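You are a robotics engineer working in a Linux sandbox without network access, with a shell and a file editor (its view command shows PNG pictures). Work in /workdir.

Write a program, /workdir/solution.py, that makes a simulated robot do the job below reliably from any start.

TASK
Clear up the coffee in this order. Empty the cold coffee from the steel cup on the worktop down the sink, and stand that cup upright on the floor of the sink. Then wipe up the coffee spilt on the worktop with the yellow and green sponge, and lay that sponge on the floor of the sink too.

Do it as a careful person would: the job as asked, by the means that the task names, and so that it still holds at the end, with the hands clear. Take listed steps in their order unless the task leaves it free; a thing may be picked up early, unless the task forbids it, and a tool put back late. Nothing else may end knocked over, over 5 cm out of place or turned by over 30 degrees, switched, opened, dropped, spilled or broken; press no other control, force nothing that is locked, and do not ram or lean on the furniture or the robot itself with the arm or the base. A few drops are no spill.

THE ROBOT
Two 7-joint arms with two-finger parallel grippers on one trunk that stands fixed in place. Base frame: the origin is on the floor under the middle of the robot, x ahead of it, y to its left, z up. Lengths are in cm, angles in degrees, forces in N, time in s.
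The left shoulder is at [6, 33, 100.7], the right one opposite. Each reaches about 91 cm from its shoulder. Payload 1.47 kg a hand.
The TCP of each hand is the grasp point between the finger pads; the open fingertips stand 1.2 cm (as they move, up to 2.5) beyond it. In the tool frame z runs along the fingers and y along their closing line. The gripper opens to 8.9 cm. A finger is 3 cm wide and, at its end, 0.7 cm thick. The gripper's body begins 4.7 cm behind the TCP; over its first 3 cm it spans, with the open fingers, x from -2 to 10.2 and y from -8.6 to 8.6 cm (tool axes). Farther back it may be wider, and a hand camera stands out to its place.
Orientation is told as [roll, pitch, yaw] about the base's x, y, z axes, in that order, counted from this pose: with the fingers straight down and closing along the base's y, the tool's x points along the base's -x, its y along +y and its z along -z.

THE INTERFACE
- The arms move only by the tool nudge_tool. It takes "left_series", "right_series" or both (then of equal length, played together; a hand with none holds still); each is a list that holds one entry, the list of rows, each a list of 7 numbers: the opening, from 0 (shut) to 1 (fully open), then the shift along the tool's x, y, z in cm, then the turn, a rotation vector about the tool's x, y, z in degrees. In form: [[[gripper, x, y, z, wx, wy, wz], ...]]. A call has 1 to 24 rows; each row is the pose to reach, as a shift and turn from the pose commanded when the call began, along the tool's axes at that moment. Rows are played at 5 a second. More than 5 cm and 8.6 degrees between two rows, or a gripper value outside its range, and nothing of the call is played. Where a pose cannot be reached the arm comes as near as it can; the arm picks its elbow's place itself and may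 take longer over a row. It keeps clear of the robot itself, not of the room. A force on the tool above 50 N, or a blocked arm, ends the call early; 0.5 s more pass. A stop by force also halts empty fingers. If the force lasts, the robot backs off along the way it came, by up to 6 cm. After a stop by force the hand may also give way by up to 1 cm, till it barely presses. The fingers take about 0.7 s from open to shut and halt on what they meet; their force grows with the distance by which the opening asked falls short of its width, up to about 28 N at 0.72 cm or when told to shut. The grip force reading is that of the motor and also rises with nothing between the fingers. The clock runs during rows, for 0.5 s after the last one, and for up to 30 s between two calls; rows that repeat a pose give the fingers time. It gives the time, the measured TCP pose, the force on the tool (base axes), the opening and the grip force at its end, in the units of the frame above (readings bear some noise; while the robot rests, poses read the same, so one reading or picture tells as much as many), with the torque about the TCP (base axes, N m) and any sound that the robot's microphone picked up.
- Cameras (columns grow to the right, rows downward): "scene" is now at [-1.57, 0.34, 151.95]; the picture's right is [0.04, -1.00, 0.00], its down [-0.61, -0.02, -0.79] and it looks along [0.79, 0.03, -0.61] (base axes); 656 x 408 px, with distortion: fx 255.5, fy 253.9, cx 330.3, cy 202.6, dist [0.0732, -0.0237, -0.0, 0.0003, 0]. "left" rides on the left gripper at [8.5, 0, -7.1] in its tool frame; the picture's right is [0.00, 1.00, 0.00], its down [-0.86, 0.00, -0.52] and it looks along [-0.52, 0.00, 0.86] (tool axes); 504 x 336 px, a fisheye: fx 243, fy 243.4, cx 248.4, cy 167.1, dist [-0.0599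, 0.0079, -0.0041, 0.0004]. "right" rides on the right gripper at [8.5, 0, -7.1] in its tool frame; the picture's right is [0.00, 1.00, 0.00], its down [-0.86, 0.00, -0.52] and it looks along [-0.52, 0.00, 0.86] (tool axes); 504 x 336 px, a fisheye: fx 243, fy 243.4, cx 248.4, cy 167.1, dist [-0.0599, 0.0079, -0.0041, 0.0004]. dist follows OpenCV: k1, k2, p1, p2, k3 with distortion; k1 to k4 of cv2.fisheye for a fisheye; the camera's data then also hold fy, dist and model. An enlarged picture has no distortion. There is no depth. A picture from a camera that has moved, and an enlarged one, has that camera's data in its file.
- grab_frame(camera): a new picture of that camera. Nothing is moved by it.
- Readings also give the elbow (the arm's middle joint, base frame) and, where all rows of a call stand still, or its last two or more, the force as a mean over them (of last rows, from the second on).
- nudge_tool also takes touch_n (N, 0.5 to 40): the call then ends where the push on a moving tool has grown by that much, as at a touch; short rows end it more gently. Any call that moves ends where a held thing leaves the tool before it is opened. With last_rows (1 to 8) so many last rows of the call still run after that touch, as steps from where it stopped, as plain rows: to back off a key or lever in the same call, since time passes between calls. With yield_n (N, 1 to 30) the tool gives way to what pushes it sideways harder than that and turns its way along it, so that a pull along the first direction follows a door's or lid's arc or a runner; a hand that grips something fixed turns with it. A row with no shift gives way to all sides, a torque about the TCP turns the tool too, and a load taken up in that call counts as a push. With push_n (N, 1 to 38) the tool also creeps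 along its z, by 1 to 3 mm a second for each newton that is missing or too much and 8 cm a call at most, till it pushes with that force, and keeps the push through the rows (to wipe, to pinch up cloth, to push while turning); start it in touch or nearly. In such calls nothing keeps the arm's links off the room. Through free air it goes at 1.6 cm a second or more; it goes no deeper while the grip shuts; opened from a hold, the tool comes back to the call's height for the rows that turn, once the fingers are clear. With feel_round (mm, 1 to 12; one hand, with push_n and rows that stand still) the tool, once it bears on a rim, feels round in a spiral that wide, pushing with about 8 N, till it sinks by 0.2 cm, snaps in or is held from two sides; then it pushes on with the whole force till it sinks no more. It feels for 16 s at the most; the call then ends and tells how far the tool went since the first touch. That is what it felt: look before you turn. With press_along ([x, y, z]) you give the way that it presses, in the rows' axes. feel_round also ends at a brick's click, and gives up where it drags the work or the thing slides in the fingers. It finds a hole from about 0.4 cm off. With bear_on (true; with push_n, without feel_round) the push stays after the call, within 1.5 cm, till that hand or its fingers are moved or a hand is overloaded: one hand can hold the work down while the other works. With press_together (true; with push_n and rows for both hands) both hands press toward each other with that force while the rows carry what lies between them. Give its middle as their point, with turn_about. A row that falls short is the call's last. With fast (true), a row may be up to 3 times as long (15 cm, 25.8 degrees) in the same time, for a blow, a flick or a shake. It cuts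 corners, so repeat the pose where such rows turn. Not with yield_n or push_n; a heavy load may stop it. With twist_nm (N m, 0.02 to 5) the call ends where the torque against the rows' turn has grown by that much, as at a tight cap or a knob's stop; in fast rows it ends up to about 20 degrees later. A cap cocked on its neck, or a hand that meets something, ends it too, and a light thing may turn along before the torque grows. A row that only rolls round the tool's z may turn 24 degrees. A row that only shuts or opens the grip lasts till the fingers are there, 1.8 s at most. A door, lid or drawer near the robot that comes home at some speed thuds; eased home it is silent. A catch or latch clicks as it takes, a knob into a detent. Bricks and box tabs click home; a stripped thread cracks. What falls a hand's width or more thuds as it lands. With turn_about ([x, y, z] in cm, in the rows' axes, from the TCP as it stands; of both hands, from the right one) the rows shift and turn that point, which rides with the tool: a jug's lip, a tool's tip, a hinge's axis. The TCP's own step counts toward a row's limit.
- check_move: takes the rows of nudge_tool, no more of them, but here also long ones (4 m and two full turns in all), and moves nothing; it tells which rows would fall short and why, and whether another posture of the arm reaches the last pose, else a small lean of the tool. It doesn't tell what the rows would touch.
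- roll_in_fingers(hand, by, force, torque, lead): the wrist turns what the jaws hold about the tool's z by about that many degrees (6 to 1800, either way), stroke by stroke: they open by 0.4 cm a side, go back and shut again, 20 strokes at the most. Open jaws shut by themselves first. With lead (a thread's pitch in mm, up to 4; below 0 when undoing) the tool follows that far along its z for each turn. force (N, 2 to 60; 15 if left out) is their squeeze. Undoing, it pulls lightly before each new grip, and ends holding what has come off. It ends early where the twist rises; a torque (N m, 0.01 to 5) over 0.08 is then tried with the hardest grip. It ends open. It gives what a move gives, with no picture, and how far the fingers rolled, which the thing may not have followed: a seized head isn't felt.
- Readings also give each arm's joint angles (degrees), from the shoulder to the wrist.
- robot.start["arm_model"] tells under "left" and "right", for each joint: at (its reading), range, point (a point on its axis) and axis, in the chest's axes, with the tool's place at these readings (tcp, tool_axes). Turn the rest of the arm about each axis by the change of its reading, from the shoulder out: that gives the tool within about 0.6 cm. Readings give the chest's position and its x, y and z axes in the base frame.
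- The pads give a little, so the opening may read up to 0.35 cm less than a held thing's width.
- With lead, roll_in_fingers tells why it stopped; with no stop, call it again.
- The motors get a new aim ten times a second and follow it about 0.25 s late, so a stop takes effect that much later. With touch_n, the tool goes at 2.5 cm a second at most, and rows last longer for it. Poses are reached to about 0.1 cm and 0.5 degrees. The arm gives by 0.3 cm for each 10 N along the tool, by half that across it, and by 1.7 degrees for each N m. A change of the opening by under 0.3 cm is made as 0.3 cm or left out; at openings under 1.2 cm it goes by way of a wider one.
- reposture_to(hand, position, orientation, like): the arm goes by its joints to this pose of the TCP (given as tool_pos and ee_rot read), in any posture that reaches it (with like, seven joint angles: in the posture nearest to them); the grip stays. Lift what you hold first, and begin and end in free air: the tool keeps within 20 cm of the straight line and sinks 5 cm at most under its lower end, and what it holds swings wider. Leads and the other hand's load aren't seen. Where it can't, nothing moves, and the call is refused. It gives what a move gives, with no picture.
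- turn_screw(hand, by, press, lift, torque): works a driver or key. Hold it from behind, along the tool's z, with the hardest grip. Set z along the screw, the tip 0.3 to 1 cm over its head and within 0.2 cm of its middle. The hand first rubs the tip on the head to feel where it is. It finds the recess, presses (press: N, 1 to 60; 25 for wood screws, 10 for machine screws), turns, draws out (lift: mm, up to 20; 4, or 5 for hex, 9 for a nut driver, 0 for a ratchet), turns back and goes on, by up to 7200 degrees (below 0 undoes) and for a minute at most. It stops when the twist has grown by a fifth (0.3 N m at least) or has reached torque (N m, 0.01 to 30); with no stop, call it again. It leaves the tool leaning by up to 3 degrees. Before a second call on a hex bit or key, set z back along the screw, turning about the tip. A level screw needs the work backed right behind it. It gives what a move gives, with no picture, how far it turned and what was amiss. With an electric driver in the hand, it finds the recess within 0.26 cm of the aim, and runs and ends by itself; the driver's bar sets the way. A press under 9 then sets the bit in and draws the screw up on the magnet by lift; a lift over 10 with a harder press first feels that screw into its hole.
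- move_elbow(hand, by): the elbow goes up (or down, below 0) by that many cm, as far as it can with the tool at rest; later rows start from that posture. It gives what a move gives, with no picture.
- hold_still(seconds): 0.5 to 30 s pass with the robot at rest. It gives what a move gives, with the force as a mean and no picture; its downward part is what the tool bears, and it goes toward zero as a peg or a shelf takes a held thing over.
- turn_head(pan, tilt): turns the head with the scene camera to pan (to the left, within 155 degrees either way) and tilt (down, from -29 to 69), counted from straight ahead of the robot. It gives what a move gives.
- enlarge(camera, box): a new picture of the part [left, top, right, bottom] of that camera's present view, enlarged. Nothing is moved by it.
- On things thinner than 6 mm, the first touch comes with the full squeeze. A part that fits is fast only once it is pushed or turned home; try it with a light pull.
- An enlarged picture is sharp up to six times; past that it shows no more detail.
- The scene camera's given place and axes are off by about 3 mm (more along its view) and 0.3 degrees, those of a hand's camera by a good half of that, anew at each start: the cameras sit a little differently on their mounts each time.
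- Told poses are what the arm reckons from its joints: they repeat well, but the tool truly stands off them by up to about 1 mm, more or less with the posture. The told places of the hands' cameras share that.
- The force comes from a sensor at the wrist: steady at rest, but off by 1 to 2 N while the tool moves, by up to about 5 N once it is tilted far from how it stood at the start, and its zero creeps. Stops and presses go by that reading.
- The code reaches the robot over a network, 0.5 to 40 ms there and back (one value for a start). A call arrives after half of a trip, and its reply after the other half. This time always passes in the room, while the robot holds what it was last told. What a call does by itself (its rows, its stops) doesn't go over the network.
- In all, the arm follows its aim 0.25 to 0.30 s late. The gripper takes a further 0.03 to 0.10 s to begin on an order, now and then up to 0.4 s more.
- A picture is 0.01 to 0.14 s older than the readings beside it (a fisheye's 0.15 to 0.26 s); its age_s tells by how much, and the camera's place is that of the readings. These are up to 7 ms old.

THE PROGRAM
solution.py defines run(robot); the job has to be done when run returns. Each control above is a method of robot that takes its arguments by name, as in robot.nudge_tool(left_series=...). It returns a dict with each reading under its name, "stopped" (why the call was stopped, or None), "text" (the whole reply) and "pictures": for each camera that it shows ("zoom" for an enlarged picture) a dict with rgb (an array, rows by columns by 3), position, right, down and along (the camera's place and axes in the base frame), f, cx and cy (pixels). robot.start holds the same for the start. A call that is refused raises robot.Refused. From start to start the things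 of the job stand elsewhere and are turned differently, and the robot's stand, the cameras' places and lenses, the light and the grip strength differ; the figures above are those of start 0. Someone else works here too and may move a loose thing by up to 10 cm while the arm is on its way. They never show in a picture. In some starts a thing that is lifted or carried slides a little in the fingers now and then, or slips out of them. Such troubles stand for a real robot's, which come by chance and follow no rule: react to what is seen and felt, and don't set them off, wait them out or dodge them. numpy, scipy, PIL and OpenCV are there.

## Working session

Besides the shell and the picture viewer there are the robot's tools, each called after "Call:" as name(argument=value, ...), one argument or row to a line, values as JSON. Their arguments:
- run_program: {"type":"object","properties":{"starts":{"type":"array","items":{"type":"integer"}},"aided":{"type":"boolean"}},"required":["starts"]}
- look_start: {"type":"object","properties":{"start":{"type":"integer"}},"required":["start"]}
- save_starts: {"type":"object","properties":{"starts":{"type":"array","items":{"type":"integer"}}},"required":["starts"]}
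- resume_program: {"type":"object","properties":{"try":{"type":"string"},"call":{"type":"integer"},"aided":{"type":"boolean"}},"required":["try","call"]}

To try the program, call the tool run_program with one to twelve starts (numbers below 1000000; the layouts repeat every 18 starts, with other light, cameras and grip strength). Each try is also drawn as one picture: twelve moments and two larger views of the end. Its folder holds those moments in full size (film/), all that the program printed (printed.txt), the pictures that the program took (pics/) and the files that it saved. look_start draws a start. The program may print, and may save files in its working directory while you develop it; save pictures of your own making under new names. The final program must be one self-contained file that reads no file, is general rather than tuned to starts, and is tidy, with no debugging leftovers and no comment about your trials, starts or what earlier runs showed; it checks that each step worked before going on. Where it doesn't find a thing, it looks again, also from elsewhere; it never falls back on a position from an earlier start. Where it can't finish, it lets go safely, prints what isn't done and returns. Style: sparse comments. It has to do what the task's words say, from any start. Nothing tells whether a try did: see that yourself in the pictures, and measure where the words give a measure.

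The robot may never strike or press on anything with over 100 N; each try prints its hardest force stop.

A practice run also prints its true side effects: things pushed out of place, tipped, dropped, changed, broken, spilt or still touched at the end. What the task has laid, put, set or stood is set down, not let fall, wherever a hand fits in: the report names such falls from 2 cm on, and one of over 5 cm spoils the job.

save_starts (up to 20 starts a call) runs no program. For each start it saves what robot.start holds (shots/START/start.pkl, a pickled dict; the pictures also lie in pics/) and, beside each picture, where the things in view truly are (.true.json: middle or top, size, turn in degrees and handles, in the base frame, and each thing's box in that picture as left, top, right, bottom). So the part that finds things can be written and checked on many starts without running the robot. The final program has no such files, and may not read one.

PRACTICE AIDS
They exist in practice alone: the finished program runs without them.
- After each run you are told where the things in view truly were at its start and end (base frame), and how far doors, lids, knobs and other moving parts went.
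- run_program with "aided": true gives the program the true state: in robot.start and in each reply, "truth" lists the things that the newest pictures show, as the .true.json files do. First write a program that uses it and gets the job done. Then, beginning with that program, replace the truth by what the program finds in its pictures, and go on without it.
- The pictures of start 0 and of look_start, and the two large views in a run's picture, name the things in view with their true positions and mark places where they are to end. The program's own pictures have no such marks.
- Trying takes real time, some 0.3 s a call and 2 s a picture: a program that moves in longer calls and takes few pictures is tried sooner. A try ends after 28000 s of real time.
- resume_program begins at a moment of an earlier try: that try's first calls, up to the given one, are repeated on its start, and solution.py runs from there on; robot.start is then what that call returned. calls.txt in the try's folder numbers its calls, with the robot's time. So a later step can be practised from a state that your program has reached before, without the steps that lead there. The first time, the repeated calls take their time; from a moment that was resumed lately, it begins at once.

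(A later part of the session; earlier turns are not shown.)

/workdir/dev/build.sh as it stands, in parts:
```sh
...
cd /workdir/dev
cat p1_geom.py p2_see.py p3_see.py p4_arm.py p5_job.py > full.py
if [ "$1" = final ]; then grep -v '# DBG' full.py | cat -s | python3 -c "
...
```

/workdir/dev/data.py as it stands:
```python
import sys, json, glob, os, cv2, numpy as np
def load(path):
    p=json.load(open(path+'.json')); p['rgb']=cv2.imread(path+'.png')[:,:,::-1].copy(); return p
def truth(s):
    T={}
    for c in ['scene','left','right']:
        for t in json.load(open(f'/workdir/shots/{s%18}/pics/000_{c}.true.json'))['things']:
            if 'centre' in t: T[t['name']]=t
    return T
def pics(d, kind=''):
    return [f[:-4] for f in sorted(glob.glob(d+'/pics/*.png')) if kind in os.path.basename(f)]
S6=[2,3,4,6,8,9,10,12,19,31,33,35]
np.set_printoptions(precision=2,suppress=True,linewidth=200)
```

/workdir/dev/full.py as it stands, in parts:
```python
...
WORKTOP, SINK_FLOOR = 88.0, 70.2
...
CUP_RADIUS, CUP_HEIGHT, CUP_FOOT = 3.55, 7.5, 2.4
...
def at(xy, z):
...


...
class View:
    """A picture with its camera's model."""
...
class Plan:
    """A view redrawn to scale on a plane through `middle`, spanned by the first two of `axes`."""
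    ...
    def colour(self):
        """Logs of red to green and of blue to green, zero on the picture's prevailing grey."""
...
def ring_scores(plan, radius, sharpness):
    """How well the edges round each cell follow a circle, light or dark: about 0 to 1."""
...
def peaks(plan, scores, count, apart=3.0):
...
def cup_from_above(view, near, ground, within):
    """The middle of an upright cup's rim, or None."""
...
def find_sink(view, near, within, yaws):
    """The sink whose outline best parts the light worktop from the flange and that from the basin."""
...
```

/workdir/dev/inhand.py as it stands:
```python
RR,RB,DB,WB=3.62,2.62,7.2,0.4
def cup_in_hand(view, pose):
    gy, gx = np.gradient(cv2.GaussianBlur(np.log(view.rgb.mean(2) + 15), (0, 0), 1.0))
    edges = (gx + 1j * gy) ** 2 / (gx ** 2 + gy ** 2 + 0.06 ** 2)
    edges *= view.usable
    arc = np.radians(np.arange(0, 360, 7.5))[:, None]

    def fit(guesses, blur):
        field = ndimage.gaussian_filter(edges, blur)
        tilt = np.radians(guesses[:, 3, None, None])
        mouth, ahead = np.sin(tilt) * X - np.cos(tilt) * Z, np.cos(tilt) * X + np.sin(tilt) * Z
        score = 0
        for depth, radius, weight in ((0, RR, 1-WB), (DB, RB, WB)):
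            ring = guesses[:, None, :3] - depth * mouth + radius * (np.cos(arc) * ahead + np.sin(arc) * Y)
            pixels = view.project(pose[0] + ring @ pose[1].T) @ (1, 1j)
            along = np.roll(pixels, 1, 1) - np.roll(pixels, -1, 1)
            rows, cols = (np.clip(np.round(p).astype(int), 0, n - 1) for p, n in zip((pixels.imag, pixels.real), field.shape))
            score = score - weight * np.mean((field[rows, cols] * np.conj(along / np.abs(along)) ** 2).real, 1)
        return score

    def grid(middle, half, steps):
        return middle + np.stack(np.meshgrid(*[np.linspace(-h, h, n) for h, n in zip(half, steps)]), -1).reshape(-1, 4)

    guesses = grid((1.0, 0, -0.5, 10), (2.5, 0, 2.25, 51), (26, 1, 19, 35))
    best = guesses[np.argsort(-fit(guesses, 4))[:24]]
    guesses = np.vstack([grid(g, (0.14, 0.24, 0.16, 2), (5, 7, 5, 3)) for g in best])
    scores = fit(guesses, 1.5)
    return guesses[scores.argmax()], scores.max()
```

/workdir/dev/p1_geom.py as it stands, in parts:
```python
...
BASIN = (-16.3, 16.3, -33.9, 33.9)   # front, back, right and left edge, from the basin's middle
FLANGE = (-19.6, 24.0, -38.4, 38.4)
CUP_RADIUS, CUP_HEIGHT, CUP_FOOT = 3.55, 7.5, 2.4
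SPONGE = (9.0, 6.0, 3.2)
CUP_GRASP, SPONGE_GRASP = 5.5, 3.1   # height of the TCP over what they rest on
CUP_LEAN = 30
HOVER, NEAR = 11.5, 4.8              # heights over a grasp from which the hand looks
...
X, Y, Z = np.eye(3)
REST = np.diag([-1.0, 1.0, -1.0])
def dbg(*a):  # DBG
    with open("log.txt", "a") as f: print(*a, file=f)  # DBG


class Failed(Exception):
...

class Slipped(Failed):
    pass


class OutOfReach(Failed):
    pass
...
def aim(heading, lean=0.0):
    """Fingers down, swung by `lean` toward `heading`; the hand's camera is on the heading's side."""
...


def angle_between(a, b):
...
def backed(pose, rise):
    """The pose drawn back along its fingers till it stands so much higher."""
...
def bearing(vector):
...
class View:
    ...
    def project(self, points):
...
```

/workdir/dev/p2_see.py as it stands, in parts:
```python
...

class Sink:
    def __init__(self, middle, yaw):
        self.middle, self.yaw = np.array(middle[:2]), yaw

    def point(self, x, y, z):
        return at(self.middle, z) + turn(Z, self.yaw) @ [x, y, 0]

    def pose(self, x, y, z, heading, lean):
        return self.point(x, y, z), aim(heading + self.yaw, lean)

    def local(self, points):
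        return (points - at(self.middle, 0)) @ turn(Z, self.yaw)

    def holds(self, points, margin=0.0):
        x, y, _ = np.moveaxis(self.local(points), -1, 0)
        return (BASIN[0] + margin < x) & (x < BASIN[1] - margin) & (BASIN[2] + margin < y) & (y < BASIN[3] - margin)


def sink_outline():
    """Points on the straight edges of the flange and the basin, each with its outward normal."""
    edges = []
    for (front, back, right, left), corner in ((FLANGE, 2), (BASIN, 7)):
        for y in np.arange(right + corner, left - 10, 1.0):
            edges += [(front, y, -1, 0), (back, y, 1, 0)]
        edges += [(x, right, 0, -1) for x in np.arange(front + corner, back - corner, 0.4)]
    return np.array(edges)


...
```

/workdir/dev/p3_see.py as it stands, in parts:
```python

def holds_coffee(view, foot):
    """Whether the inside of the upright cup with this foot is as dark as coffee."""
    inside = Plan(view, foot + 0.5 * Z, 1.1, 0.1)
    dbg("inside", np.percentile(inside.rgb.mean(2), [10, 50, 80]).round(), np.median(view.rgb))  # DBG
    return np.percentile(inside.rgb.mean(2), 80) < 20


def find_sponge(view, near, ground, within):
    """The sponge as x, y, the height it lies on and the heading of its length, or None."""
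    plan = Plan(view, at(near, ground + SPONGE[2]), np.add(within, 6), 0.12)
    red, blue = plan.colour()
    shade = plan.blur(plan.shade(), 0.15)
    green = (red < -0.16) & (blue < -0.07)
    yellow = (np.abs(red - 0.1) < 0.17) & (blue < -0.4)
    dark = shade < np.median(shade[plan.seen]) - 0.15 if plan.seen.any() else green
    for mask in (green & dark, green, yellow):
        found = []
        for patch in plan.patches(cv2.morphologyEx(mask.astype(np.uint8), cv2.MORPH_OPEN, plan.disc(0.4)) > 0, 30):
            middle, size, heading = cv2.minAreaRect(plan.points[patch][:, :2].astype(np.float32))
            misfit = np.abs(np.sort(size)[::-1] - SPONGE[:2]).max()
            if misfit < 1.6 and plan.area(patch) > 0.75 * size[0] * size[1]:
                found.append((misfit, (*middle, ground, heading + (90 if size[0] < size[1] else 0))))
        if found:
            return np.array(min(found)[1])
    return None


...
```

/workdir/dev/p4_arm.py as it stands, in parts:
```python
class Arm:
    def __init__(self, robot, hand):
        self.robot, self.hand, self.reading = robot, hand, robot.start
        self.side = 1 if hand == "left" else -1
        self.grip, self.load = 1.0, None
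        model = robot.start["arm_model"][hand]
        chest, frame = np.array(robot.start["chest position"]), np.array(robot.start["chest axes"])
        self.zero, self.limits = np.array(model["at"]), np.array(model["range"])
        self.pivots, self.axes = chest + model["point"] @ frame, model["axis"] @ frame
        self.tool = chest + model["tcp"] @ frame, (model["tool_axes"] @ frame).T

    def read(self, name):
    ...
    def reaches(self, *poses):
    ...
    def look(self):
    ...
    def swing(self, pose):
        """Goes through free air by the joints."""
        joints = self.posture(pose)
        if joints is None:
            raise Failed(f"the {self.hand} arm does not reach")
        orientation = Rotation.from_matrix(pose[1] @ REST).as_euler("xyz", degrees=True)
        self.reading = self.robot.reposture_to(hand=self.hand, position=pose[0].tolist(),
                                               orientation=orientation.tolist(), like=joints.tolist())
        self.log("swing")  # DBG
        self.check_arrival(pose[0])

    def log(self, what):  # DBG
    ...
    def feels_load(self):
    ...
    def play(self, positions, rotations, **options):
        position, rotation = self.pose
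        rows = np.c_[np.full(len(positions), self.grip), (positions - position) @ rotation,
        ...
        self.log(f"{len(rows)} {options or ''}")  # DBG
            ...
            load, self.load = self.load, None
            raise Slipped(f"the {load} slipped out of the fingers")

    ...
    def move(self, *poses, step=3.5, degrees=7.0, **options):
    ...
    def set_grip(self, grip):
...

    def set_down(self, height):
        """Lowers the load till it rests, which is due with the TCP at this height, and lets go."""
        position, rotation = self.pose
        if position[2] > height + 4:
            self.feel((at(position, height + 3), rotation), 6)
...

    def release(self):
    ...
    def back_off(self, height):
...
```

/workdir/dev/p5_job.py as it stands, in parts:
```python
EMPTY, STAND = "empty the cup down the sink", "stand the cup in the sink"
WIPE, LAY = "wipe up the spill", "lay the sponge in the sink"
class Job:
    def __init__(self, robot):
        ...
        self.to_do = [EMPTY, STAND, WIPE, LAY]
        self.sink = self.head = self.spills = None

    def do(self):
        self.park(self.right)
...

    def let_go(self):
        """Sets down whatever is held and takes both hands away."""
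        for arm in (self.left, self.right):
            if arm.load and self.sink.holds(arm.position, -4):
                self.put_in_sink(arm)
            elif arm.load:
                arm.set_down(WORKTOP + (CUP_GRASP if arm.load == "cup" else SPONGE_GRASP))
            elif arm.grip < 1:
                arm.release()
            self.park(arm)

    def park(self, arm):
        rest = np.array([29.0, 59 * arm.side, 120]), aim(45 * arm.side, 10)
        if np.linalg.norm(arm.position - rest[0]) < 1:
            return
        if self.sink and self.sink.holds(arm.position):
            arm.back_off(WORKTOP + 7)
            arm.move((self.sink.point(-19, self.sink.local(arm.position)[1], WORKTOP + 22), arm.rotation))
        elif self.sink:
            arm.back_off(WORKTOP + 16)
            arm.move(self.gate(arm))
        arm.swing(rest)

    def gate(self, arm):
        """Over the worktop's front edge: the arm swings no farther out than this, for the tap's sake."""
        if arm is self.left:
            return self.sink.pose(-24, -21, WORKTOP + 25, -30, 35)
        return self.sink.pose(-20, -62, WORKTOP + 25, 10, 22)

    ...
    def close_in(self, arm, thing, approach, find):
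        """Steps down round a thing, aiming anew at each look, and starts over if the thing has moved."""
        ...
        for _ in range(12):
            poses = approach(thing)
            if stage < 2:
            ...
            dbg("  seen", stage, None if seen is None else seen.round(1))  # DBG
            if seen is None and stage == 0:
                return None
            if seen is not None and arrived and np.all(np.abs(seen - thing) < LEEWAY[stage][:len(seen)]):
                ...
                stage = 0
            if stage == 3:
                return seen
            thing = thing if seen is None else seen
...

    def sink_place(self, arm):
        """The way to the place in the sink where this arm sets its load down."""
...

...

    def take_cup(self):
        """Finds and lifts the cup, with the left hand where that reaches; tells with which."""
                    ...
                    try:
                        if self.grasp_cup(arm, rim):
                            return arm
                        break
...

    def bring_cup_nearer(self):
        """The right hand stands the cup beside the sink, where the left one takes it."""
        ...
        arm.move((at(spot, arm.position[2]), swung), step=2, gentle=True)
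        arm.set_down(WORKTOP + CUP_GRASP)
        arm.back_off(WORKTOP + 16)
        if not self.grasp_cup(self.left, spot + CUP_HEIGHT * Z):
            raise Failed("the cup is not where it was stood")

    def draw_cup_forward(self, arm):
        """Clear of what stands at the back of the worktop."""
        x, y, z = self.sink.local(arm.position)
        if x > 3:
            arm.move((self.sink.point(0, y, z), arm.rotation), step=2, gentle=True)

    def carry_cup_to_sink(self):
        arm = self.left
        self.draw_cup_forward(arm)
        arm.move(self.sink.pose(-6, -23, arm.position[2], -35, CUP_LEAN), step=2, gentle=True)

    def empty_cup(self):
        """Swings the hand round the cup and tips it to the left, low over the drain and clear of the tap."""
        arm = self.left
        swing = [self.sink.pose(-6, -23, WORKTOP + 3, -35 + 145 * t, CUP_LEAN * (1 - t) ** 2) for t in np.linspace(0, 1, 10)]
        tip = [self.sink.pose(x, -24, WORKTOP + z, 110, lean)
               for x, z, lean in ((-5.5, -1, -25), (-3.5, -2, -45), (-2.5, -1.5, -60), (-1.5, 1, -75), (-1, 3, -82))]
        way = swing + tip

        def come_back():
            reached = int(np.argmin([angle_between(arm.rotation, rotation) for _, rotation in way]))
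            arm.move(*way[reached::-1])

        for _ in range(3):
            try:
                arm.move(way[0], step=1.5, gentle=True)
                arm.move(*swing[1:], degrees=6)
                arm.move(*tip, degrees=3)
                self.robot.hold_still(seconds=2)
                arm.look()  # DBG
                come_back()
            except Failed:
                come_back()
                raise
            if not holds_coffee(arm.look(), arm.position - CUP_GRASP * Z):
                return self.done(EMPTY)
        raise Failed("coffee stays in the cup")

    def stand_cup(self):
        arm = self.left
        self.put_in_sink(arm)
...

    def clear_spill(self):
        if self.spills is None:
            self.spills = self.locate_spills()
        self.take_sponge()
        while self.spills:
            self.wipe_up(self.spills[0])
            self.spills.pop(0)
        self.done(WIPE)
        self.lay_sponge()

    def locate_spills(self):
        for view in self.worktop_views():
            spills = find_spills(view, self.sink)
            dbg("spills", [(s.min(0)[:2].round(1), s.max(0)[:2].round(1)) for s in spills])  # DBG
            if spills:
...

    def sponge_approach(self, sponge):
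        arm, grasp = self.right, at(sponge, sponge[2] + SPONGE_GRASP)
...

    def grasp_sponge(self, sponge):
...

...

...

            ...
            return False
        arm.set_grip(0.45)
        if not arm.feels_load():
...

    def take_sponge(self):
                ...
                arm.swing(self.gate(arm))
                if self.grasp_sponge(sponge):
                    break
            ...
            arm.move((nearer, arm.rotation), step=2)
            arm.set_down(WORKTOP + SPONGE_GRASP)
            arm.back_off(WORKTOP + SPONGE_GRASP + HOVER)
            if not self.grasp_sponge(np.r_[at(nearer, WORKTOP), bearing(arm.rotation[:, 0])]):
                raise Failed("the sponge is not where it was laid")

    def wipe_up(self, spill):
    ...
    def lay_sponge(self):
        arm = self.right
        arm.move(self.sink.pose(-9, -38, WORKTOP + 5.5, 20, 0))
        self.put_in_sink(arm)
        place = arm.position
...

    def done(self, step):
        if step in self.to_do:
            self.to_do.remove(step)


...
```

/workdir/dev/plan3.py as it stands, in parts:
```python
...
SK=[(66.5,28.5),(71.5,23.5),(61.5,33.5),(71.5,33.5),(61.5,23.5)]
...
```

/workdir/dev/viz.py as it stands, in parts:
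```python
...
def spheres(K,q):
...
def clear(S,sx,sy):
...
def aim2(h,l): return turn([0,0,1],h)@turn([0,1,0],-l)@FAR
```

```bash
cd /workdir/dev; python3 - <<'E'
from full import *
from data import *
import pickle, json, time
import full; full.dbg=lambda *a:None
for s in range(18):
    st=pickle.load(open(f'/workdir/shots/{s}/start.pkl','rb'))
    true=np.array(truth(s)['kitchen sink']['centre'][:2])
    out=[]
    for cam in ('left','right'):
        sc,sk=find_sink(View(st['pictures'][cam]),true+[0.8,-0.6],(2.4,2.4),[0])
        out.append(f'{sc:.2f} {(sk.middle-true).round(1)}')
    print(s,true,out, np.round(st['left_tool_pos']))
ims=[]
for s in (0,1,2,3,4,5):
    st=pickle.load(open(f'/workdir/shots/{s}/start.pkl','rb')); ims.append(np.asarray(st['pictures']['left']['rgb'])[:,:,::-1])
cv2.imwrite('/workdir/v/a.png',np.vstack([np.hstack(ims[:3]),np.hstack(ims[3:])]))
E
```

```text
0 [66.5 28.5] ['0.45 [-0.4  0.2]', '0.73 [0.  0.2]'] [ 37.  12. 118.]
1 [66.5 28.5] ['0.44 [-0.2  0. ]', '0.60 [ 0.2 -0.2]'] [ 37.  13. 119.]
2 [66.5 23.5] ['0.42 [-1.  -0.2]', '0.65 [-0.2 -0.2]'] [ 37.  14. 122.]
3 [71.5 28.5] ['0.59 [-1.  -0.2]', '0.71 [-0.2  0. ]'] [ 38.  10. 120.]
4 [66.5 33.5] ['0.42 [-0.2  0. ]', '0.63 [ 0.  -0.4]'] [ 36.  16. 119.]
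5 [66.5 28.5] ['0.68 [-0.6 -0.4]', '0.52 [0.2 0.6]'] [ 31.   9. 126.]
6 [66.5 28.5] ['0.43 [-1.  0.]', '0.53 [ 0.  -0.6]'] [ 36.  16. 123.]
7 [66.5 23.5] ['0.46 [-0.6  0. ]', '0.42 [0.4 1.4]'] [ 38.  10. 119.]
8 [66.5 23.5] ['0.65 [ 0.2 -0.4]', '0.43 [-0.6  0.8]'] [ 46.   5. 124.]
9 [66.5 23.5] ['0.29 [-0.2  1. ]', '0.59 [0. 0.]'] [ 38.  10. 117.]
10 [61.5 28.5] ['0.60 [ 0.  -0.4]', '0.72 [ 0.  -0.2]'] [ 38.  10. 120.]
11 [66.5 28.5] ['0.61 [ 0.  -0.2]', '0.70 [0. 0.]'] [ 31.   7. 124.]
12 [71.5 23.5] ['0.30 [-1.2 -0.2]', '0.65 [ 0.4 -0.2]'] [ 37.  13. 124.]
13 [66.5 28.5] ['0.44 [-0.8 -0.4]', '0.55 [ 0.  -0.2]'] [ 37.  13. 120.]
14 [66.5 23.5] ['0.55 [-0.4  0.2]', '0.62 [ 0.  -0.6]'] [ 32.   5. 123.]
15 [66.5 33.5] ['0.52 [ 0.  -0.2]', '0.76 [0.  0.2]'] [ 36.  14. 115.]
16 [61.5 33.5] ['0.63 [0.  0.2]', '0.69 [-0.2 -0.2]'] [ 37.  13. 122.]
17 [61.5 33.5] ['0.64 [ 0.  -0.4]', '0.44 [-0.8  0.4]'] [ 37.  12. 117.]
```

View /workdir/v/a.png

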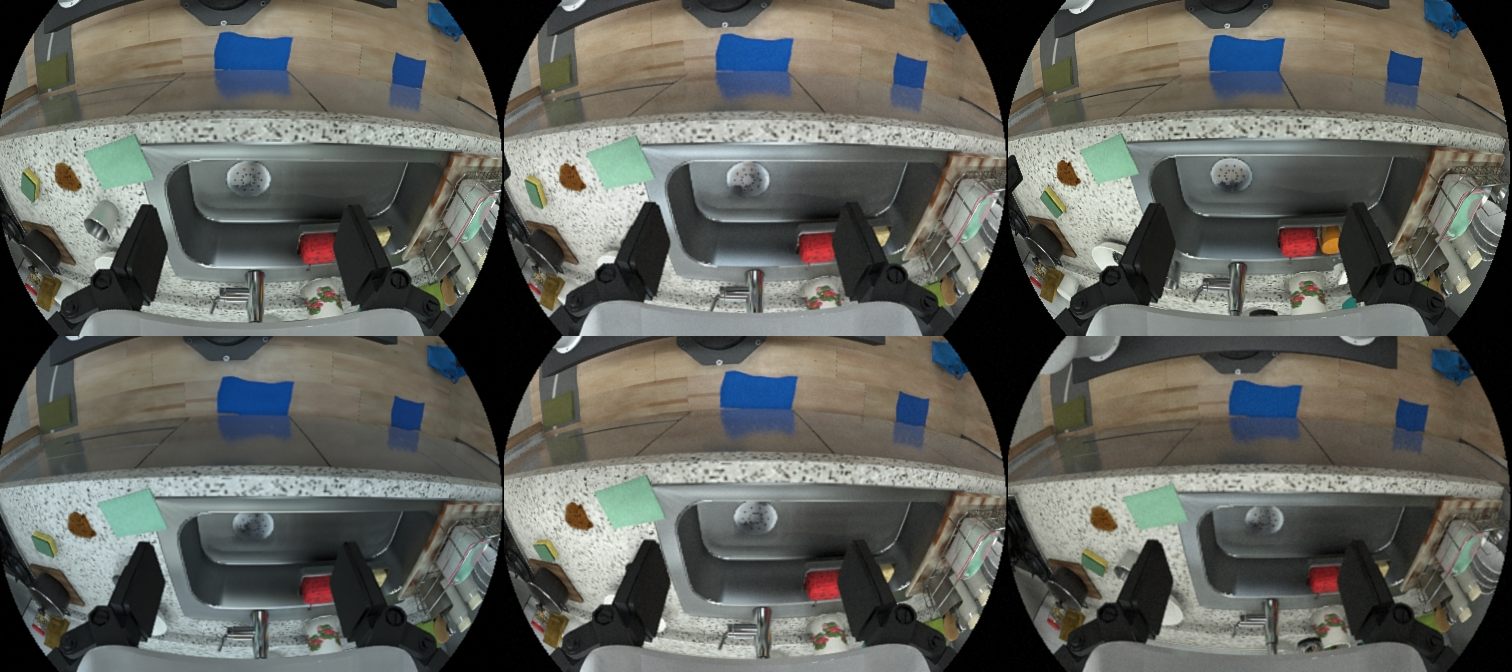

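```bash
cd /workdir/dev; cat > plan5.py <<'E'
from plan3 import *
def worstpath(path,q0=[-19,33,17,109,32,43,-111.],skip=('finger/top','knuckle')):
    res=[]
    for sx,sy in SK:
        q=np.array(q0); m=(99,'')
        P=[np.array(a)+(np.array(b)-np.array(a))*t for a,b in zip(path,path[1:]) for t in np.linspace(0,1,5)]
        for x,y,z,h,l in P:
            q,e=K.ik(np.array([sx+x,sy+y,z]),aim2(h,l),q)
            o={k:v for k,v in clear(spheres(K,q),sx,sy).items() if not k.startswith(skip)}; k=min(o,key=o.get)
            if e>0.3: m=(-99,'reach')
            if o[k]<m[0]: m=(o[k],f'{k}@{y:.0f},{z:.0f}')
        res.append(f'{m[0]:.1f} {m[1]}')
    return res
if __name__=='__main__':
  for l,y in ((35,-1),(30,0),(15,2.5),(10,4),(0,4),(0,5),(0,6),(0,7)):
    t=np.tan(np.radians(l)); back=lambda z:(-4.8-0.17*t*(z-75.7),y+0.98*t*(z-75.7),z,-80,l)
    print('stand',l,y,worstpath([(-4.8,0,88,-80,30),(-4.8,y,88,-80,l),(-4.8,y,75.7,-80,l),back(95),(-19,back(95)[1],110,-80,l)]))
  l=30
  for x,y in ((-4.8,-20),(-4.8,-12),(-4.8,5),(-4.8,7),(-4.8,9),(-4.8,11)):
    t=np.tan(np.radians(l)); back=lambda z:(x-0.17*t*(z-75.7),y+0.98*t*(z-75.7),z,-80,l)
    print('retake',l,x,y,worstpath([(-19,11,110,-80,30),(-6.7,11,95,-80,30),back(87.2),back(75.7),(x,y,88,-80,l),(-5.5,-5,90,-60,30),(-6,-23,91,-35,30)]))
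E
python3 plan5.py
python3 - <<'E'
from full import *
from data import *
import full; full.dbg=lambda *a:None
def coffee_share(view, rim):
    plan = Plan(view, rim - (CUP_HEIGHT - 0.5) * Z, 8, 0.06)
    red, blue = plan.colour()
    shade = plan.shade()
    inside = np.linalg.norm(plan.points[..., :2] - rim[:2], axis=2) < 1.6
    d=shade - np.median(shade[plan.seen])
    return np.mean(((red - blue > 0.2) | (d < -1.0))[inside]), np.percentile((red-blue)[inside],[50,90,99]), np.percentile(d[inside],[1,50,99])
for d in sorted(glob.glob('/workdir/runs/00[89]_*')):
    fs=pics(d,'_left'); v=View(load(fs[-1])); near=v.position+[0,-5,0]
    plan = Plan(v, at(near, SINK_FLOOR + CUP_HEIGHT), 34, 0.08)
    pk=peaks(plan,ring_scores(plan, CUP_RADIUS, 0.1),2,5)
    v2=View(load(fs[0])); r2=cup_from_above(v2,v2.position,WORKTOP,20)
    print(d[-7:],[(round(s,2),p[:2].round(1)) for s,p in pk],coffee_share(v,pk[0][1]),'| full',coffee_share(v2,r2)[0].round(2))
E
```

```text
stand 35 -1 ['2.8 wrist+1/top@-1,76', '2.0 wrist+1/top@-1,76', '3.6 wrist+1/top@-1,76', '2.5 wrist+1/top@-1,76', '3.1 wrist+1/top@-1,76']
stand 30 0 ['3.6 wrist+1/top@0,76', '2.9 wrist+1/top@0,76', '4.3 wrist+1/top@0,76', '3.5 wrist+1/top@0,76', '3.7 wrist+1/top@0,76']
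stand 15 2.5 ['5.2 finger/caddy@0,88', '5.2 finger/caddy@2,88', '5.2 finger/caddy@2,88', '5.2 finger/caddy@2,88', '5.2 finger/caddy@2,88']
stand 10 4 ['5.2 finger/caddy@0,88', '5.2 finger/caddy@0,88', '5.2 finger/caddy@4,88', '5.2 finger/caddy@4,88', '5.2 finger/caddy@4,88']
stand 0 4 ['4.4 cam/spout@4,95', '4.4 cam/spout@4,95', '4.4 cam/spout@4,95', '4.4 cam/spout@4,95', '4.4 cam/spout@4,95']
stand 0 5 ['5.1 cam/spout@5,95', '5.1 cam/spout@5,95', '5.1 cam/spout@5,95', '5.1 cam/spout@5,95', '5.1 cam/spout@5,95']
stand 0 6 ['5.0 finger/soap@6,88', '5.0 finger/soap@6,88', '5.0 finger/soap@6,88', '5.0 finger/soap@6,88', '5.0 finger/soap@6,85']
stand 0 7 ['4.9 finger/soap@7,88', '4.9 finger/soap@7,88', '4.9 finger/soap@7,88', '4.9 finger/soap@7,88', '4.9 finger/soap@7,88']
retake 30 -4.8 -20 ['1.3 hand/spout@-20,88', '1.3 hand/spout@-20,88', '1.3 hand/spout@-20,88', '1.3 hand/spout@-20,88', '1.3 hand/spout@-20,88']
retake 30 -4.8 -12 ['2.7 wrist+1/top@-12,76', '2.1 wrist+1/top@-12,76', '3.6 wrist+1/top@-12,76', '2.8 wrist+1/top@-12,76', '2.7 wrist+1/top@-12,76']
retake 30 -4.8 5 ['3.8 wrist+1/top@5,76', '3.2 wrist+1/top@5,76', '4.5 wrist+1/top@5,76', '3.7 wrist+1/top@5,76', '4.0 wrist+1/top@5,76']
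retake 30 -4.8 7 ['3.2 wrist+1/rack@14,87', '2.0 wrist+1/rack@14,87', '3.3 hand/rack@14,87', '2.9 wrist+1/rack@14,87', '3.3 hand/rack@14,87']
retake 30 -4.8 9 ['1.6 hand/rack@16,87', '0.5 wrist+1/rack@16,87', '1.6 hand/rack@16,87', '1.4 wrist+1/rack@16,87', '1.6 hand/rack@16,87']
retake 30 -4.8 11 ['-0.1 hand/rack@18,87', '-0.8 wrist+1/rack@16,84', '-0.1 hand/rack@18,87', '-0.1 hand/rack@18,87', '-0.1 hand/rack@18,87']Traceback (most recent call last):
  File "<stdin>", line 16, in <module>
  File "<stdin>", line 5, in coffee_share
TypeError: unsupported operand type(s) for -: 'NoneType' and 'float'
```

```bash
cd /workdir/dev; python3 - <<'E'
from plan5 import *
for l,y in ((35,2.5),(30,2.5),(0,2.5)):
    t=np.tan(np.radians(l)); back=lambda z:(-4.8-0.17*t*(z-75.7),y+0.98*t*(z-75.7),z,-80,l)
    print('stand',l,y,worstpath([(-6,-23,91,-35,30),(-5.5,-5,90,-60,30),(-4.8,y,88,-80,30),(-4.8,y,88,-80,l),(-4.8,y,75.7,-80,l),back(95),(-19,back(95)[1],110,-80,l)]))
E
python3 - <<'E'
from full import *
from data import *
import full; full.dbg=lambda *a:None
def coffee_share(view, rim):
    plan = Plan(view, rim - (CUP_HEIGHT - 0.5) * Z, 8, 0.06)
    red, blue = plan.colour()
    shade = plan.shade()
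    inside = np.linalg.norm(plan.points[..., :2] - rim[:2], axis=2) < 1.6
    d=shade - np.median(shade[plan.seen])
    return np.mean(((red - blue > 0.2) | (d < -1.0))[inside]).round(2), np.percentile((red-blue)[inside],[50,90,99]), np.percentile(d[inside],[1,50,99])
for d in sorted(glob.glob('/workdir/runs/00[89]_*')):
    fs=pics(d,'_left'); v=View(load(fs[-1])); near=v.position+[0,-5,0]
    plan = Plan(v, at(near, SINK_FLOOR + CUP_HEIGHT), 34, 0.08)
    pk=peaks(plan,ring_scores(plan, CUP_RADIUS, 0.1),2,5)
    v2=View(load(fs[-6])); r2=cup_from_above(v2,v2.position,WORKTOP,20)
    print(d[-7:],[(round(s,2),p[:2].round(1).tolist()) for s,p in pk],*coffee_share(v,pk[0][1]),'| full',*coffee_share(v2,r2)[::2])
E
```

```text
stand 35 2.5 ['1.6 box/rack@16,95', '1.6 box/rack@16,95', '1.6 box/rack@16,95', '1.6 box/rack@16,95', '1.6 box/rack@16,95']
stand 30 2.5 ['3.9 wrist+1/top@2,76', '3.2 wrist+1/top@2,76', '4.7 wrist+1/top@2,76', '3.7 wrist+1/top@2,76', '4.3 wrist+1/top@2,76']
stand 0 2.5 ['3.4 cam/spout@2,95', '3.4 cam/spout@2,95', '3.4 cam/spout@2,95', '3.4 cam/spout@2,95', '3.4 cam/spout@2,95']
start40 [(0.82, [61.7, 33.5]), (0.35, [66.2, 22.4])] 0.0 [-0.    0.    0.02] [-0.03  0.24  0.39] | full 1.0 [-2.43 -2.15 -2.  ]
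start41 [(0.82, [61.8, 28.4]), (0.37, [66.2, 17.3])] 0.0 [-0.    0.    0.01] [0.01 0.23 0.36] | full 1.0 [-2.38 -2.11 -1.94]
start42 [(0.78, [62.0, 28.0]), (0.36, [41.0, 47.2])] 0.0 [-0.    0.01  0.01] [-0.04  0.24  0.41] | full 1.0 [-2.26 -1.95 -1.82]
start45 [(0.82, [62.0, 23.4]), (0.38, [87.6, 49.9])] 0.0 [0.   0.01 0.03] [0.02 0.24 0.37] | full 1.0 [-2.13 -1.92 -1.8 ]
start55 [(0.83, [60.4, 28.2]), (0.37, [40.5, 46.3])] 0.0 [-0.01 -0.    0.01] [0.18 0.39 0.52] | full 1.0 [-2.28 -2.08 -1.96]
start56 [(0.77, [61.7, 20.8]), (0.39, [87.7, 50.0])] 0.05 [0.01 0.14 0.28] [-0.18  0.13  0.36] | full 1.0 [-2.25 -2.01 -1.82]
start54 [(0.78, [61.3, 28.5]), (0.38, [66.0, 17.5])] 0.0 [0.   0.01 0.05] [-0.05  0.25  0.42] | full 1.0 [-2.26 -2.16 -2.08]
start57 [(0.79, [66.3, 26.8]), (0.34, [93.0, 54.8])] 0.0 [-0.01  0.    0.01] [0.06 0.34 0.5 ] | full 1.0 [-2.33 -2.15 -2.  ]
start61 [(0.83, [62.1, 23.7]), (0.36, [66.5, 12.1])] 0.0 [0.   0.01 0.02] [-0.01  0.23  0.38] | full 1.0 [-2.26 -2.06 -1.94]
start62 [(0.83, [60.4, 23.2]), (0.35, [39.6, 41.1])] 0.0 [-0.01 -0.    0.  ] [0.2  0.41 0.56] | full 1.0 [-2.41 -2.12 -1.92]
start64 [(0.81, [57.3, 27.8]), (0.42, [81.9, 55.1])] 0.0 [0.   0.01 0.02] [-0.02  0.21  0.35] | full 1.0 [-2.3  -2.16 -2.06]
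start65 [(0.74, [62.9, 24.6]), (0.34, [87.8, 54.9])] 0.02 [0.07 0.14 0.22] [-0.39  0.11  0.34] | full 1.0 [-2.49 -2.19 -2.02]
start67 [(0.81, [62.3, 27.8]), (0.34, [41.2, 46.6])] 0.0 [0.01 0.01 0.02] [-0.01  0.21  0.35] | full 1.0 [-2.28 -2.08 -1.94]
start68 [(0.82, [61.4, 23.8]), (0.38, [66.3, 12.5])] 0.0 [0.   0.01 0.01] [0.03 0.28 0.42] | full 1.0 [-2.16 -1.91 -1.81]
start69 [(0.8, [61.0, 33.1]), (0.35, [66.2, 22.0])] 0.0 [-0.  0.  0.] [0.08 0.33 0.49] | full 1.0 [-2.45 -2.19 -2.08]
start70 [(0.84, [56.6, 33.4]), (0.41, [81.5, 59.1])] 0.0 [0.   0.01 0.02] [0.04 0.26 0.4 ] | full 1.0 [-2.31 -2.18 -2.08]
start71 [(0.81, [56.2, 33.4]), (0.34, [61.2, 22.2])] 0.0 [-0.    0.    0.01] [0.05 0.31 0.47] | full 1.0 [-2.39 -2.22 -2.09]
```

```bash
cd /workdir/dev; mkdir -p old2; cp p?_*.py old2/; python3 - <<'E'
import re
def sub(path, old, new):
    t=open(path).read(); assert t.count(old)==1, (path, old[:60], t.count(old)); open(path,'w').write(t.replace(old,new))

sub('p1_geom.py','''CUP_RADIUS, CUP_HEIGHT, CUP_FOOT = 3.55, 7.5, 2.4
''','''CADDY = (6.3, -4.0)                  # its front and right edge; it hangs on the basin's back wall
CUP_RADIUS, CUP_HEIGHT, CUP_FOOT = 3.55, 7.5, 2.6
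''')
sub('p1_geom.py','''REST = np.diag([-1.0, 1.0, -1.0])
''','''REST = np.diag([-1.0, 1.0, -1.0])
GRIPPER = np.array([(0, 8.6, -6.5), (0, -8.6, -6.5), (10.7, 0, -7)])   # its outermost points, in the tool's axes
''')
sub('p1_geom.py','''class Slipped(Failed):
    pass


''','')
sub('p4_arm.py','raise Slipped(','raise Failed(')
sub('p4_arm.py','''        self.grip, self.load = 1.0, None
''','''        self.grip, self.load, self.has_been_in_sink = 1.0, None, False
''')

sub('p2_see.py','''class Sink:
''','''def cup_in_hand(view, pose):
    """The middle of the held cup's rim in the tool's axes, and the hand's lean at which the cup is upright."""
    down, right = np.gradient(cv2.GaussianBlur(np.log(view.rgb.mean(2) + 15), (0, 0), 1.0))
    edges = view.usable * (right + 1j * down) ** 2 / (right ** 2 + down ** 2 + 0.06 ** 2)
    arc = np.radians(np.arange(0, 360, 7.5))[:, None]

    def fit(guesses, blur):
        field = ndimage.gaussian_filter(edges, blur)
        lean = np.radians(guesses[:, 3, None, None])
        up, ahead = np.sin(lean) * X - np.cos(lean) * Z, np.cos(lean) * X + np.sin(lean) * Z
        scores = 0
        for depth, radius, weight in ((0, CUP_RADIUS + 0.07, 0.6), (CUP_HEIGHT - 0.3, CUP_FOOT, 0.4)):
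            ring = guesses[:, None, :3] - depth * up + radius * (np.cos(arc) * ahead + np.sin(arc) * Y)
            pixels = view.project(pose[0] + ring @ pose[1].T)
            along = (np.roll(pixels, 1, 1) - np.roll(pixels, -1, 1)) @ (1, 1j)
            cells = np.clip(pixels.round().astype(int), 0, np.subtract(field.shape[::-1], 1))
            scores -= weight * (field[cells[..., 1], cells[..., 0]] * along.conj() / along).real.mean(1)
        return scores

    def grid(middle, half, counts):
        offsets = np.meshgrid(*[np.linspace(-h, h, n) for h, n in zip(half, counts)])
        return middle + np.stack(offsets, -1).reshape(-1, 4)

    coarse = grid((1, 0, -0.5, 10), (2.5, 0, 2.25, 51), (26, 1, 19, 35))
    fine = np.vstack([grid(g, (0.14, 0.24, 0.16, 2), (5, 7, 5, 3)) for g in coarse[np.argsort(-fit(coarse, 4))[:24]]])
    best = fine[fit(fine, 1.5).argmax()]
    dbg("in hand", best.round(1), fit(fine, 1.5).max().round(2))  # DBG
    return best[:3], best[3]


class Sink:
''')
sub('p2_see.py','''        return (BASIN[0] + margin < x) & (x < BASIN[1] - margin) & (BASIN[2] + margin < y) & (y < BASIN[3] - margin)
''','''        return np.hypot(np.maximum(abs(x) - BASIN[1] + CORNER, 0), np.maximum(abs(y) - BASIN[3] + CORNER, 0)) < CORNER - margin

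    def has_room(self, pose):
        """Whether the open gripper keeps clear of the basin's walls and the caddy."""
        points = pose[0] + GRIPPER @ pose[1].T
        x, y, z = self.local(points).T
        return np.all((z > WORKTOP + 2) | self.holds(points, 0.5) & ((x < CADDY[0] - 0.5) | (y < CADDY[1] - 2)))
''')
sub('p2_see.py','(BASIN, 7)','(BASIN, CORNER)')
sub('p1_geom.py','''FLANGE = (-19.6''','''CORNER = 7.0
FLANGE = (-19.6''')

t=open('p3_see.py').read()
a=t.index('def holds_coffee'); b=t.index('def find_sponge')
open('p3_see.py','w').write(t[:a]+'''def coffee_share(view, rim):
    """How much of the standing cup's bottom is brown or dark, from 0 to 1."""
    plan = Plan(view, rim - (CUP_HEIGHT - 0.5) * Z, 8, 0.06)
    red, blue = plan.colour()
    shade = plan.shade()
    coffee = (red - blue > 0.1) | (shade < np.median(shade[plan.seen]) - 0.8)
    return coffee[np.linalg.norm(plan.points[..., :2] - rim[:2], axis=2) < 1.6].mean()


'''+t[b:])

t=open('p5_job.py').read()
def between(t,a,b,new):
    i=t.index(a); j=t.index(b,i); return t[:i]+new+t[j:]
t=t.replace('''        self.sink = self.head = self.spills = None
''','''        self.sink = self.head = self.spills = None
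        self.pours = 0
''')
t=between(t,'    def let_go','    def gate','''    def let_go(self):
        """Sets down whatever is held and takes both hands away."""
        for arm, own_load in ((self.left, "cup"), (self.right, "sponge")):
            if arm.load == own_load and self.sink.holds(arm.position, -4):
                self.put_in_sink(arm)
            elif arm.load:
                arm.set_down(WORKTOP)
            elif arm.grip < 1:
                arm.release()
            self.park(arm)

    def park(self, arm):
        rest = np.array([29.0, 59 * arm.side, 120]), aim(45 * arm.side, 10)
        if np.linalg.norm(arm.position - rest[0]) < 1:
            return
        if self.sink and self.sink.holds(arm.position):
            arm.back_off(WORKTOP + 7)
            arm.move(self.before_sink(arm.pose))
        elif self.sink:
            arm.back_off(WORKTOP + 16)
            arm.move(self.gate(arm))
        arm.swing(rest)

    def before_sink(self, pose):
        return self.sink.point(-19, self.sink.local(pose[0])[1], WORKTOP + 22), pose[1]

''')
t=between(t,'    def sink_place','    def take_cup','''    def first_usable(self, arm, approaches):
        for poses in approaches:
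            if all(map(self.sink.has_room, poses)) and arm.reaches(*poses):
                return poses
        raise OutOfReach(f"the {arm.hand} hand cannot get at it")

    def sink_place(self, arm):
        """The pose from which the arm lowers its load into the sink."""
        if arm is self.left:
            return self.sink.pose(-4.8, 2, WORKTOP, -80, CUP_LEAN)
        for x, y, heading, lean in ((-6.5, -21.5, 30, 0), (-5.5, -21.5, 40, 8), (-5, -21.5, 42, 15), (-4.8, -23, 42, 15)):
            above, below = (self.sink.pose(x, y, z, heading, lean) for z in (WORKTOP + 6, SINK_FLOOR + GRASP["sponge"]))
            if arm.reaches(above, below):
                break
        return above

    def under_tap(self):
        return self.sink.pose(-5.5, -5, WORKTOP + 2, -60, CUP_LEAN)

    def put_in_sink(self, arm):
        arm.has_been_in_sink = True
        place = self.sink_place(arm)
        if arm.position[2] > WORKTOP and arm.load == "cup":
            arm.move(self.under_tap(), place)
            _, lean = cup_in_hand(arm.look(), arm.pose)
            arm.move((place[0], aim(bearing(place[1][:, 0]), np.clip(lean, 0, CUP_LEAN))))
        elif arm.position[2] > WORKTOP:
            arm.move(place)
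        arm.set_down(SINK_FLOOR)

    def retake(self, arm, find, grasp):
        """Lifts the load out of the sink again if an earlier attempt left it at its place there."""
        if not arm.has_been_in_sink:
            return False
        place = self.sink_place(arm)
        lookout = backed(place, WORKTOP + 6 - place[0][2])
        arm.swing(self.before_sink(lookout))
        arm.move(lookout)
        thing = find(arm.look(), place[0], SINK_FLOOR, 5)
        if thing is None or not grasp(arm, thing):
            self.park(arm)
            return False
        arm.move((at(arm.position, WORKTOP + 1), arm.rotation), step=2)
        return True

    def clear_cup(self):
        if self.retake(self.left, cup_from_above, self.grasp_cup):
            self.left.move(self.under_tap(), step=2)
        else:
            if self.take_cup() is self.right:
                self.bring_cup_nearer()
            self.carry_cup_to_sink()
        self.pour()
        self.stand_cup()

    def cup_approach(self, arm, rim):
        grasp = rim + (GRASP["cup"] - CUP_HEIGHT) * Z
        if grasp[2] < WORKTOP:
            poses = [(grasp + shift * X, self.sink_place(arm)[1]) for shift in (0, 0.6, -0.6)]
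        else:
            poses = [(grasp, aim(arm.toward(rim), lean)) for lean in ((CUP_LEAN,) if arm is self.left else (20, 30, 40, 48))]
        return self.first_usable(arm, ([backed(pose, HOVER), backed(pose, NEAR), pose] for pose in poses))

    def grasp_cup(self, arm, rim):
        """Takes the cup if it is seen round this place."""
        def find(view, near):
            return cup_from_above(view, near, near[2] - CUP_HEIGHT, 12)

        if not self.close_in(arm, rim, self.cup_approach, find):
            return False
        arm.set_grip(0.0)
        if not (arm.feels_load() and 6 < arm.read("opening") < 7.7):
            raise Failed("the cup is not in the fingers")
        arm.load = "cup"
        arm.move((arm.position + 2 * Z, arm.rotation), step=1, gentle=True)
        return True

    def reach_for_cup(self, arm, rim):
        self.cup_approach(arm, rim)
        self.park(self.left if arm is self.right else self.right)
        arm.swing(self.gate(arm))
        if self.grasp_cup(arm, rim):
            return True
        self.park(arm)
        return False

''')
t=t.replace('''                        if self.grasp_cup(arm, rim):
                            return arm''','''                        if self.reach_for_cup(arm, rim):
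                            return arm''')
t=t.replace('if not self.grasp_cup(self.left, spot','if not self.reach_for_cup(self.left, spot')
t=t.replace('poses = approach(thing)','poses = approach(arm, thing)')
t=t.replace('''            if seen is None and stage == 0:
                return None''','''            if seen is None and stage == 0:
                return False''').replace('''            if stage == 3:
                return seen''','''            if stage == 3:
                return True''')
t=between(t,'    def draw_cup_forward','    def clear_spill','''    def draw_cup_forward(self, arm):
        """Clear of what stands at the back of the worktop."""
        x, y, z = self.sink.local(arm.position)
        if x > 3:
            arm.move((self.sink.point(0, min(y, BESIDE_SINK), z), arm.rotation), step=2, gentle=True)

    def carry_cup_to_sink(self):
        """Low over the worktop, with a look at the hold before the edge."""
        arm = self.left
        self.draw_cup_forward(arm)
        x, y, z = self.sink.local(arm.position)
        if y < BESIDE_SINK - 2:
            arm.move((self.sink.point(np.clip(x, -5, -2), BESIDE_SINK, z), arm.rotation), step=2, gentle=True)
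        rim, _ = cup_in_hand(arm.look(), arm.pose)
        dbg("rim over TCP", (arm.rotation @ rim).round(1))  # DBG
        if (arm.rotation @ rim)[2] < CUP_HEIGHT - GRASP["cup"] - 1.3:
            raise Failed("the cup slid in the fingers")
        arm.has_been_in_sink = True
        arm.move(self.sink.pose(-6, -23, z, -35, CUP_LEAN), step=2, gentle=True)

    def pour(self):
        """Swings the hand round the cup and tips it to the left, low over the drain and clear of the tap."""
        arm = self.left
        swing = [self.sink.pose(-6, -23, WORKTOP + 3, -35 + 145 * t, CUP_LEAN * (1 - t) ** 2) for t in np.linspace(0, 1, 10)]
        tip = [self.sink.pose(x, -24, WORKTOP + z, 110, lean)
               for x, z, lean in ((-5.5, -1, -25), (-3.5, -2, -45), (-2.5, -1.5, -60), (-1.5, 1, -75), (-1, 3, -82))]
        way = swing + tip

        def come_back():
            reached = int(np.argmin([angle_between(arm.rotation, rotation) for _, rotation in way]))
            arm.move(*way[reached::-1])

        try:
            arm.move(way[0], step=1.5, gentle=True)
            arm.move(*swing[1:], degrees=6)
            arm.move(*tip, degrees=3)
            self.robot.hold_still(seconds=2)
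            cup_in_hand(arm.look(), arm.pose)  # DBG
            self.pours += 1
            come_back()
        except Failed:
            come_back()
            raise

    def stand_cup(self):
        arm = self.left
        self.put_in_sink(arm)
        place = arm.position
        arm.back_off(WORKTOP + 3)
        view = arm.look()
        rim = cup_from_above(view, place, SINK_FLOOR, 8)
        if rim is None:
            raise Failed("the cup is not seen standing in the sink")
        dbg("coffee", coffee_share(view, rim).round(2), self.sink.local(rim).round(1))  # DBG
        # Drops that outlast a second pouring cling to the cup.
        if coffee_share(view, rim) > (0.05 if self.pours < 2 else 0.5):
            raise Failed("coffee stays in the cup")
        self.done(EMPTY, STAND)
        self.park(arm)

''')
t=between(t,'    def clear_spill','    def locate_spills','''    def clear_spill(self):
        if self.spills is None:
            self.spills = self.locate_spills()
        if not self.retake(self.right, find_sponge, self.grasp_sponge):
            self.take_sponge()
            while self.spills:
                self.wipe_up(self.spills[0])
                self.spills.pop(0)
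            self.done(WIPE)
            self.right.has_been_in_sink = True
            self.right.move(self.sink.pose(-9, -38, WORKTOP + 5.5, 20, 0))
        self.lay_sponge()

''')
t=between(t,'    def sponge_approach','        arm.set_grip(0.45)','''    def sponge_approach(self, arm, sponge):
        grasp = at(sponge, sponge[2] + GRASP["sponge"])
        toward = arm.toward(grasp)

        def pose(lean):
            return grasp, aim(toward, lean) @ aim(toward).T @ aim(sponge[3])

        slant = 12 if grasp[2] > WORKTOP else 0
        return self.first_usable(arm, ([backed(pose(lean + slant), HOVER), backed(pose(lean), NEAR), pose(lean)]
                                       for lean in (0, 10, 20, 30, 40)))

    def grasp_sponge(self, arm, sponge):
        """Takes the sponge across its width if it is seen round this place."""
        def facing(seen, usual):
            if seen is not None:
                seen[3] = usual + (seen[3] - usual + 90) % 180 - 90
            return seen

        def find(view, near):
            return facing(find_sponge(view, near, near[2], 12), np.clip(near[3], 40, 65))

        if not self.close_in(arm, facing(sponge, 55), self.sponge_approach, find):
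            return False
''')
t=t.replace('if self.grasp_sponge(sponge)','if self.grasp_sponge(arm, sponge)').replace('self.grasp_sponge(np.r_','self.grasp_sponge(arm, np.r_')
t=t.replace('''        arm.move(self.sink.pose(-9, -38, WORKTOP + 5.5, 20, 0))
        self.put_in_sink(arm)''','''        self.put_in_sink(arm)''')
t=t.replace('''    def done(self, step):
        if step in self.to_do:
            self.to_do.remove(step)''','''    def done(self, *steps):
        self.to_do = [step for step in self.to_do if step not in steps]''')
t=t.replace('arm.set_down(WORKTOP + CUP_GRASP)','arm.set_down(WORKTOP)').replace('arm.set_down(WORKTOP + SPONGE_GRASP)','arm.set_down(WORKTOP)')
t=t.replace('CUP_GRASP','GRASP["cup"]').replace('SPONGE_GRASP','GRASP["sponge"]')
open('p5_job.py','w').write(t)
sub('p1_geom.py','''CUP_GRASP, SPONGE_GRASP = 5.5, 3.1   # height of the TCP over what they rest on
''','''GRASP = {"cup": 5.5, "sponge": 3.1}  # height of the TCP over what they rest on
BESIDE_SINK = -42.0
''')
sub('p4_arm.py','''    def set_down(self, height):
        """Lowers the load till it rests, which is due with the TCP at this height, and lets go."""
        position, rotation = self.pose
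''','''    def set_down(self, ground):
        """Lowers the load till it rests, and lets go."""
        position, rotation = self.pose
        height = ground + GRASP[self.load]
''')
E
./build.sh; python3 -m pyflakes full.py 2>/dev/null; grep -n "CUP_GRASP\|SPONGE_GRASP\|Slipped" full.py
python3 - <<'E'
import sys; sys.path.insert(0,'/workdir/dev')
from full import *
from data import *
import full; full.dbg=print
def toolpose(v):
    y=v.axes[0]; a=np.array([-0.52,0,0.86]); a/=np.linalg.norm(a); d=np.array([-a[2],0,a[0]])
    R=v.axes.T@np.array([[0,1,0],d,a]); return v.position-R@[8.5,0,-7.1],R
fs=[f'/workdir/runs/004_start0/pics/{n:03d}_left' for n in (17,19,23)]+[f for d in sorted(glob.glob('/workdir/runs/00[89]_*')) for f in pics(d,'_left')[-4:-3]]
for f in fs:
    v=View(load(f)); p=toolpose(v); full.dbg=lambda *a:None; r,l=cup_in_hand(v,p); print(f[-24:],(p[1]@r).round(1),l)
E
```

```text
900 ../solution.py
004_start0/pics/017_left [-0.  -0.1  0.7] 23.0
004_start0/pics/019_left [-0.1 -0.1  1. ] 22.0
004_start0/pics/023_left [ 0.  -0.3  1.4] 22.0
08_start40/pics/015_left [-0.   0.   0.9] 23.0
08_start41/pics/035_left [0.1 0.2 0.8] 23.0
08_start42/pics/014_left [-0.1 -0.1  2. ] 41.0
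08_start45/pics/014_left [-0.1  0.1  1.1] 23.0
08_start55/pics/014_left [-0.1  0.1  1.8] 23.0
08_start56/pics/037_left [0.  0.1 2.5] 23.0
09_start54/pics/015_left [-0.1  0.1  1. ] 23.0
09_start57/pics/034_left [-0.   0.1  0.8] 24.0
09_start61/pics/035_left [-0.1  0.1  1.9] 40.0
09_start62/pics/036_left [-0.1  0.1  0.7] 24.0
09_start64/pics/014_left [ 0. -0.  2.] 23.0
09_start65/pics/014_left [ 0.2 -0.2  1. ] 22.0
09_start67/pics/014_left [-0.   0.1  0.8] 24.0
09_start68/pics/015_left [0.  0.1 2.4] 22.0
09_start69/pics/014_left [ 0.  -0.1  1.2] 22.0
09_start70/pics/014_left [ 0.1 -0.1  0.9] 22.0
09_start71/pics/014_left [ 0.  -0.   0.9] 23.0
```

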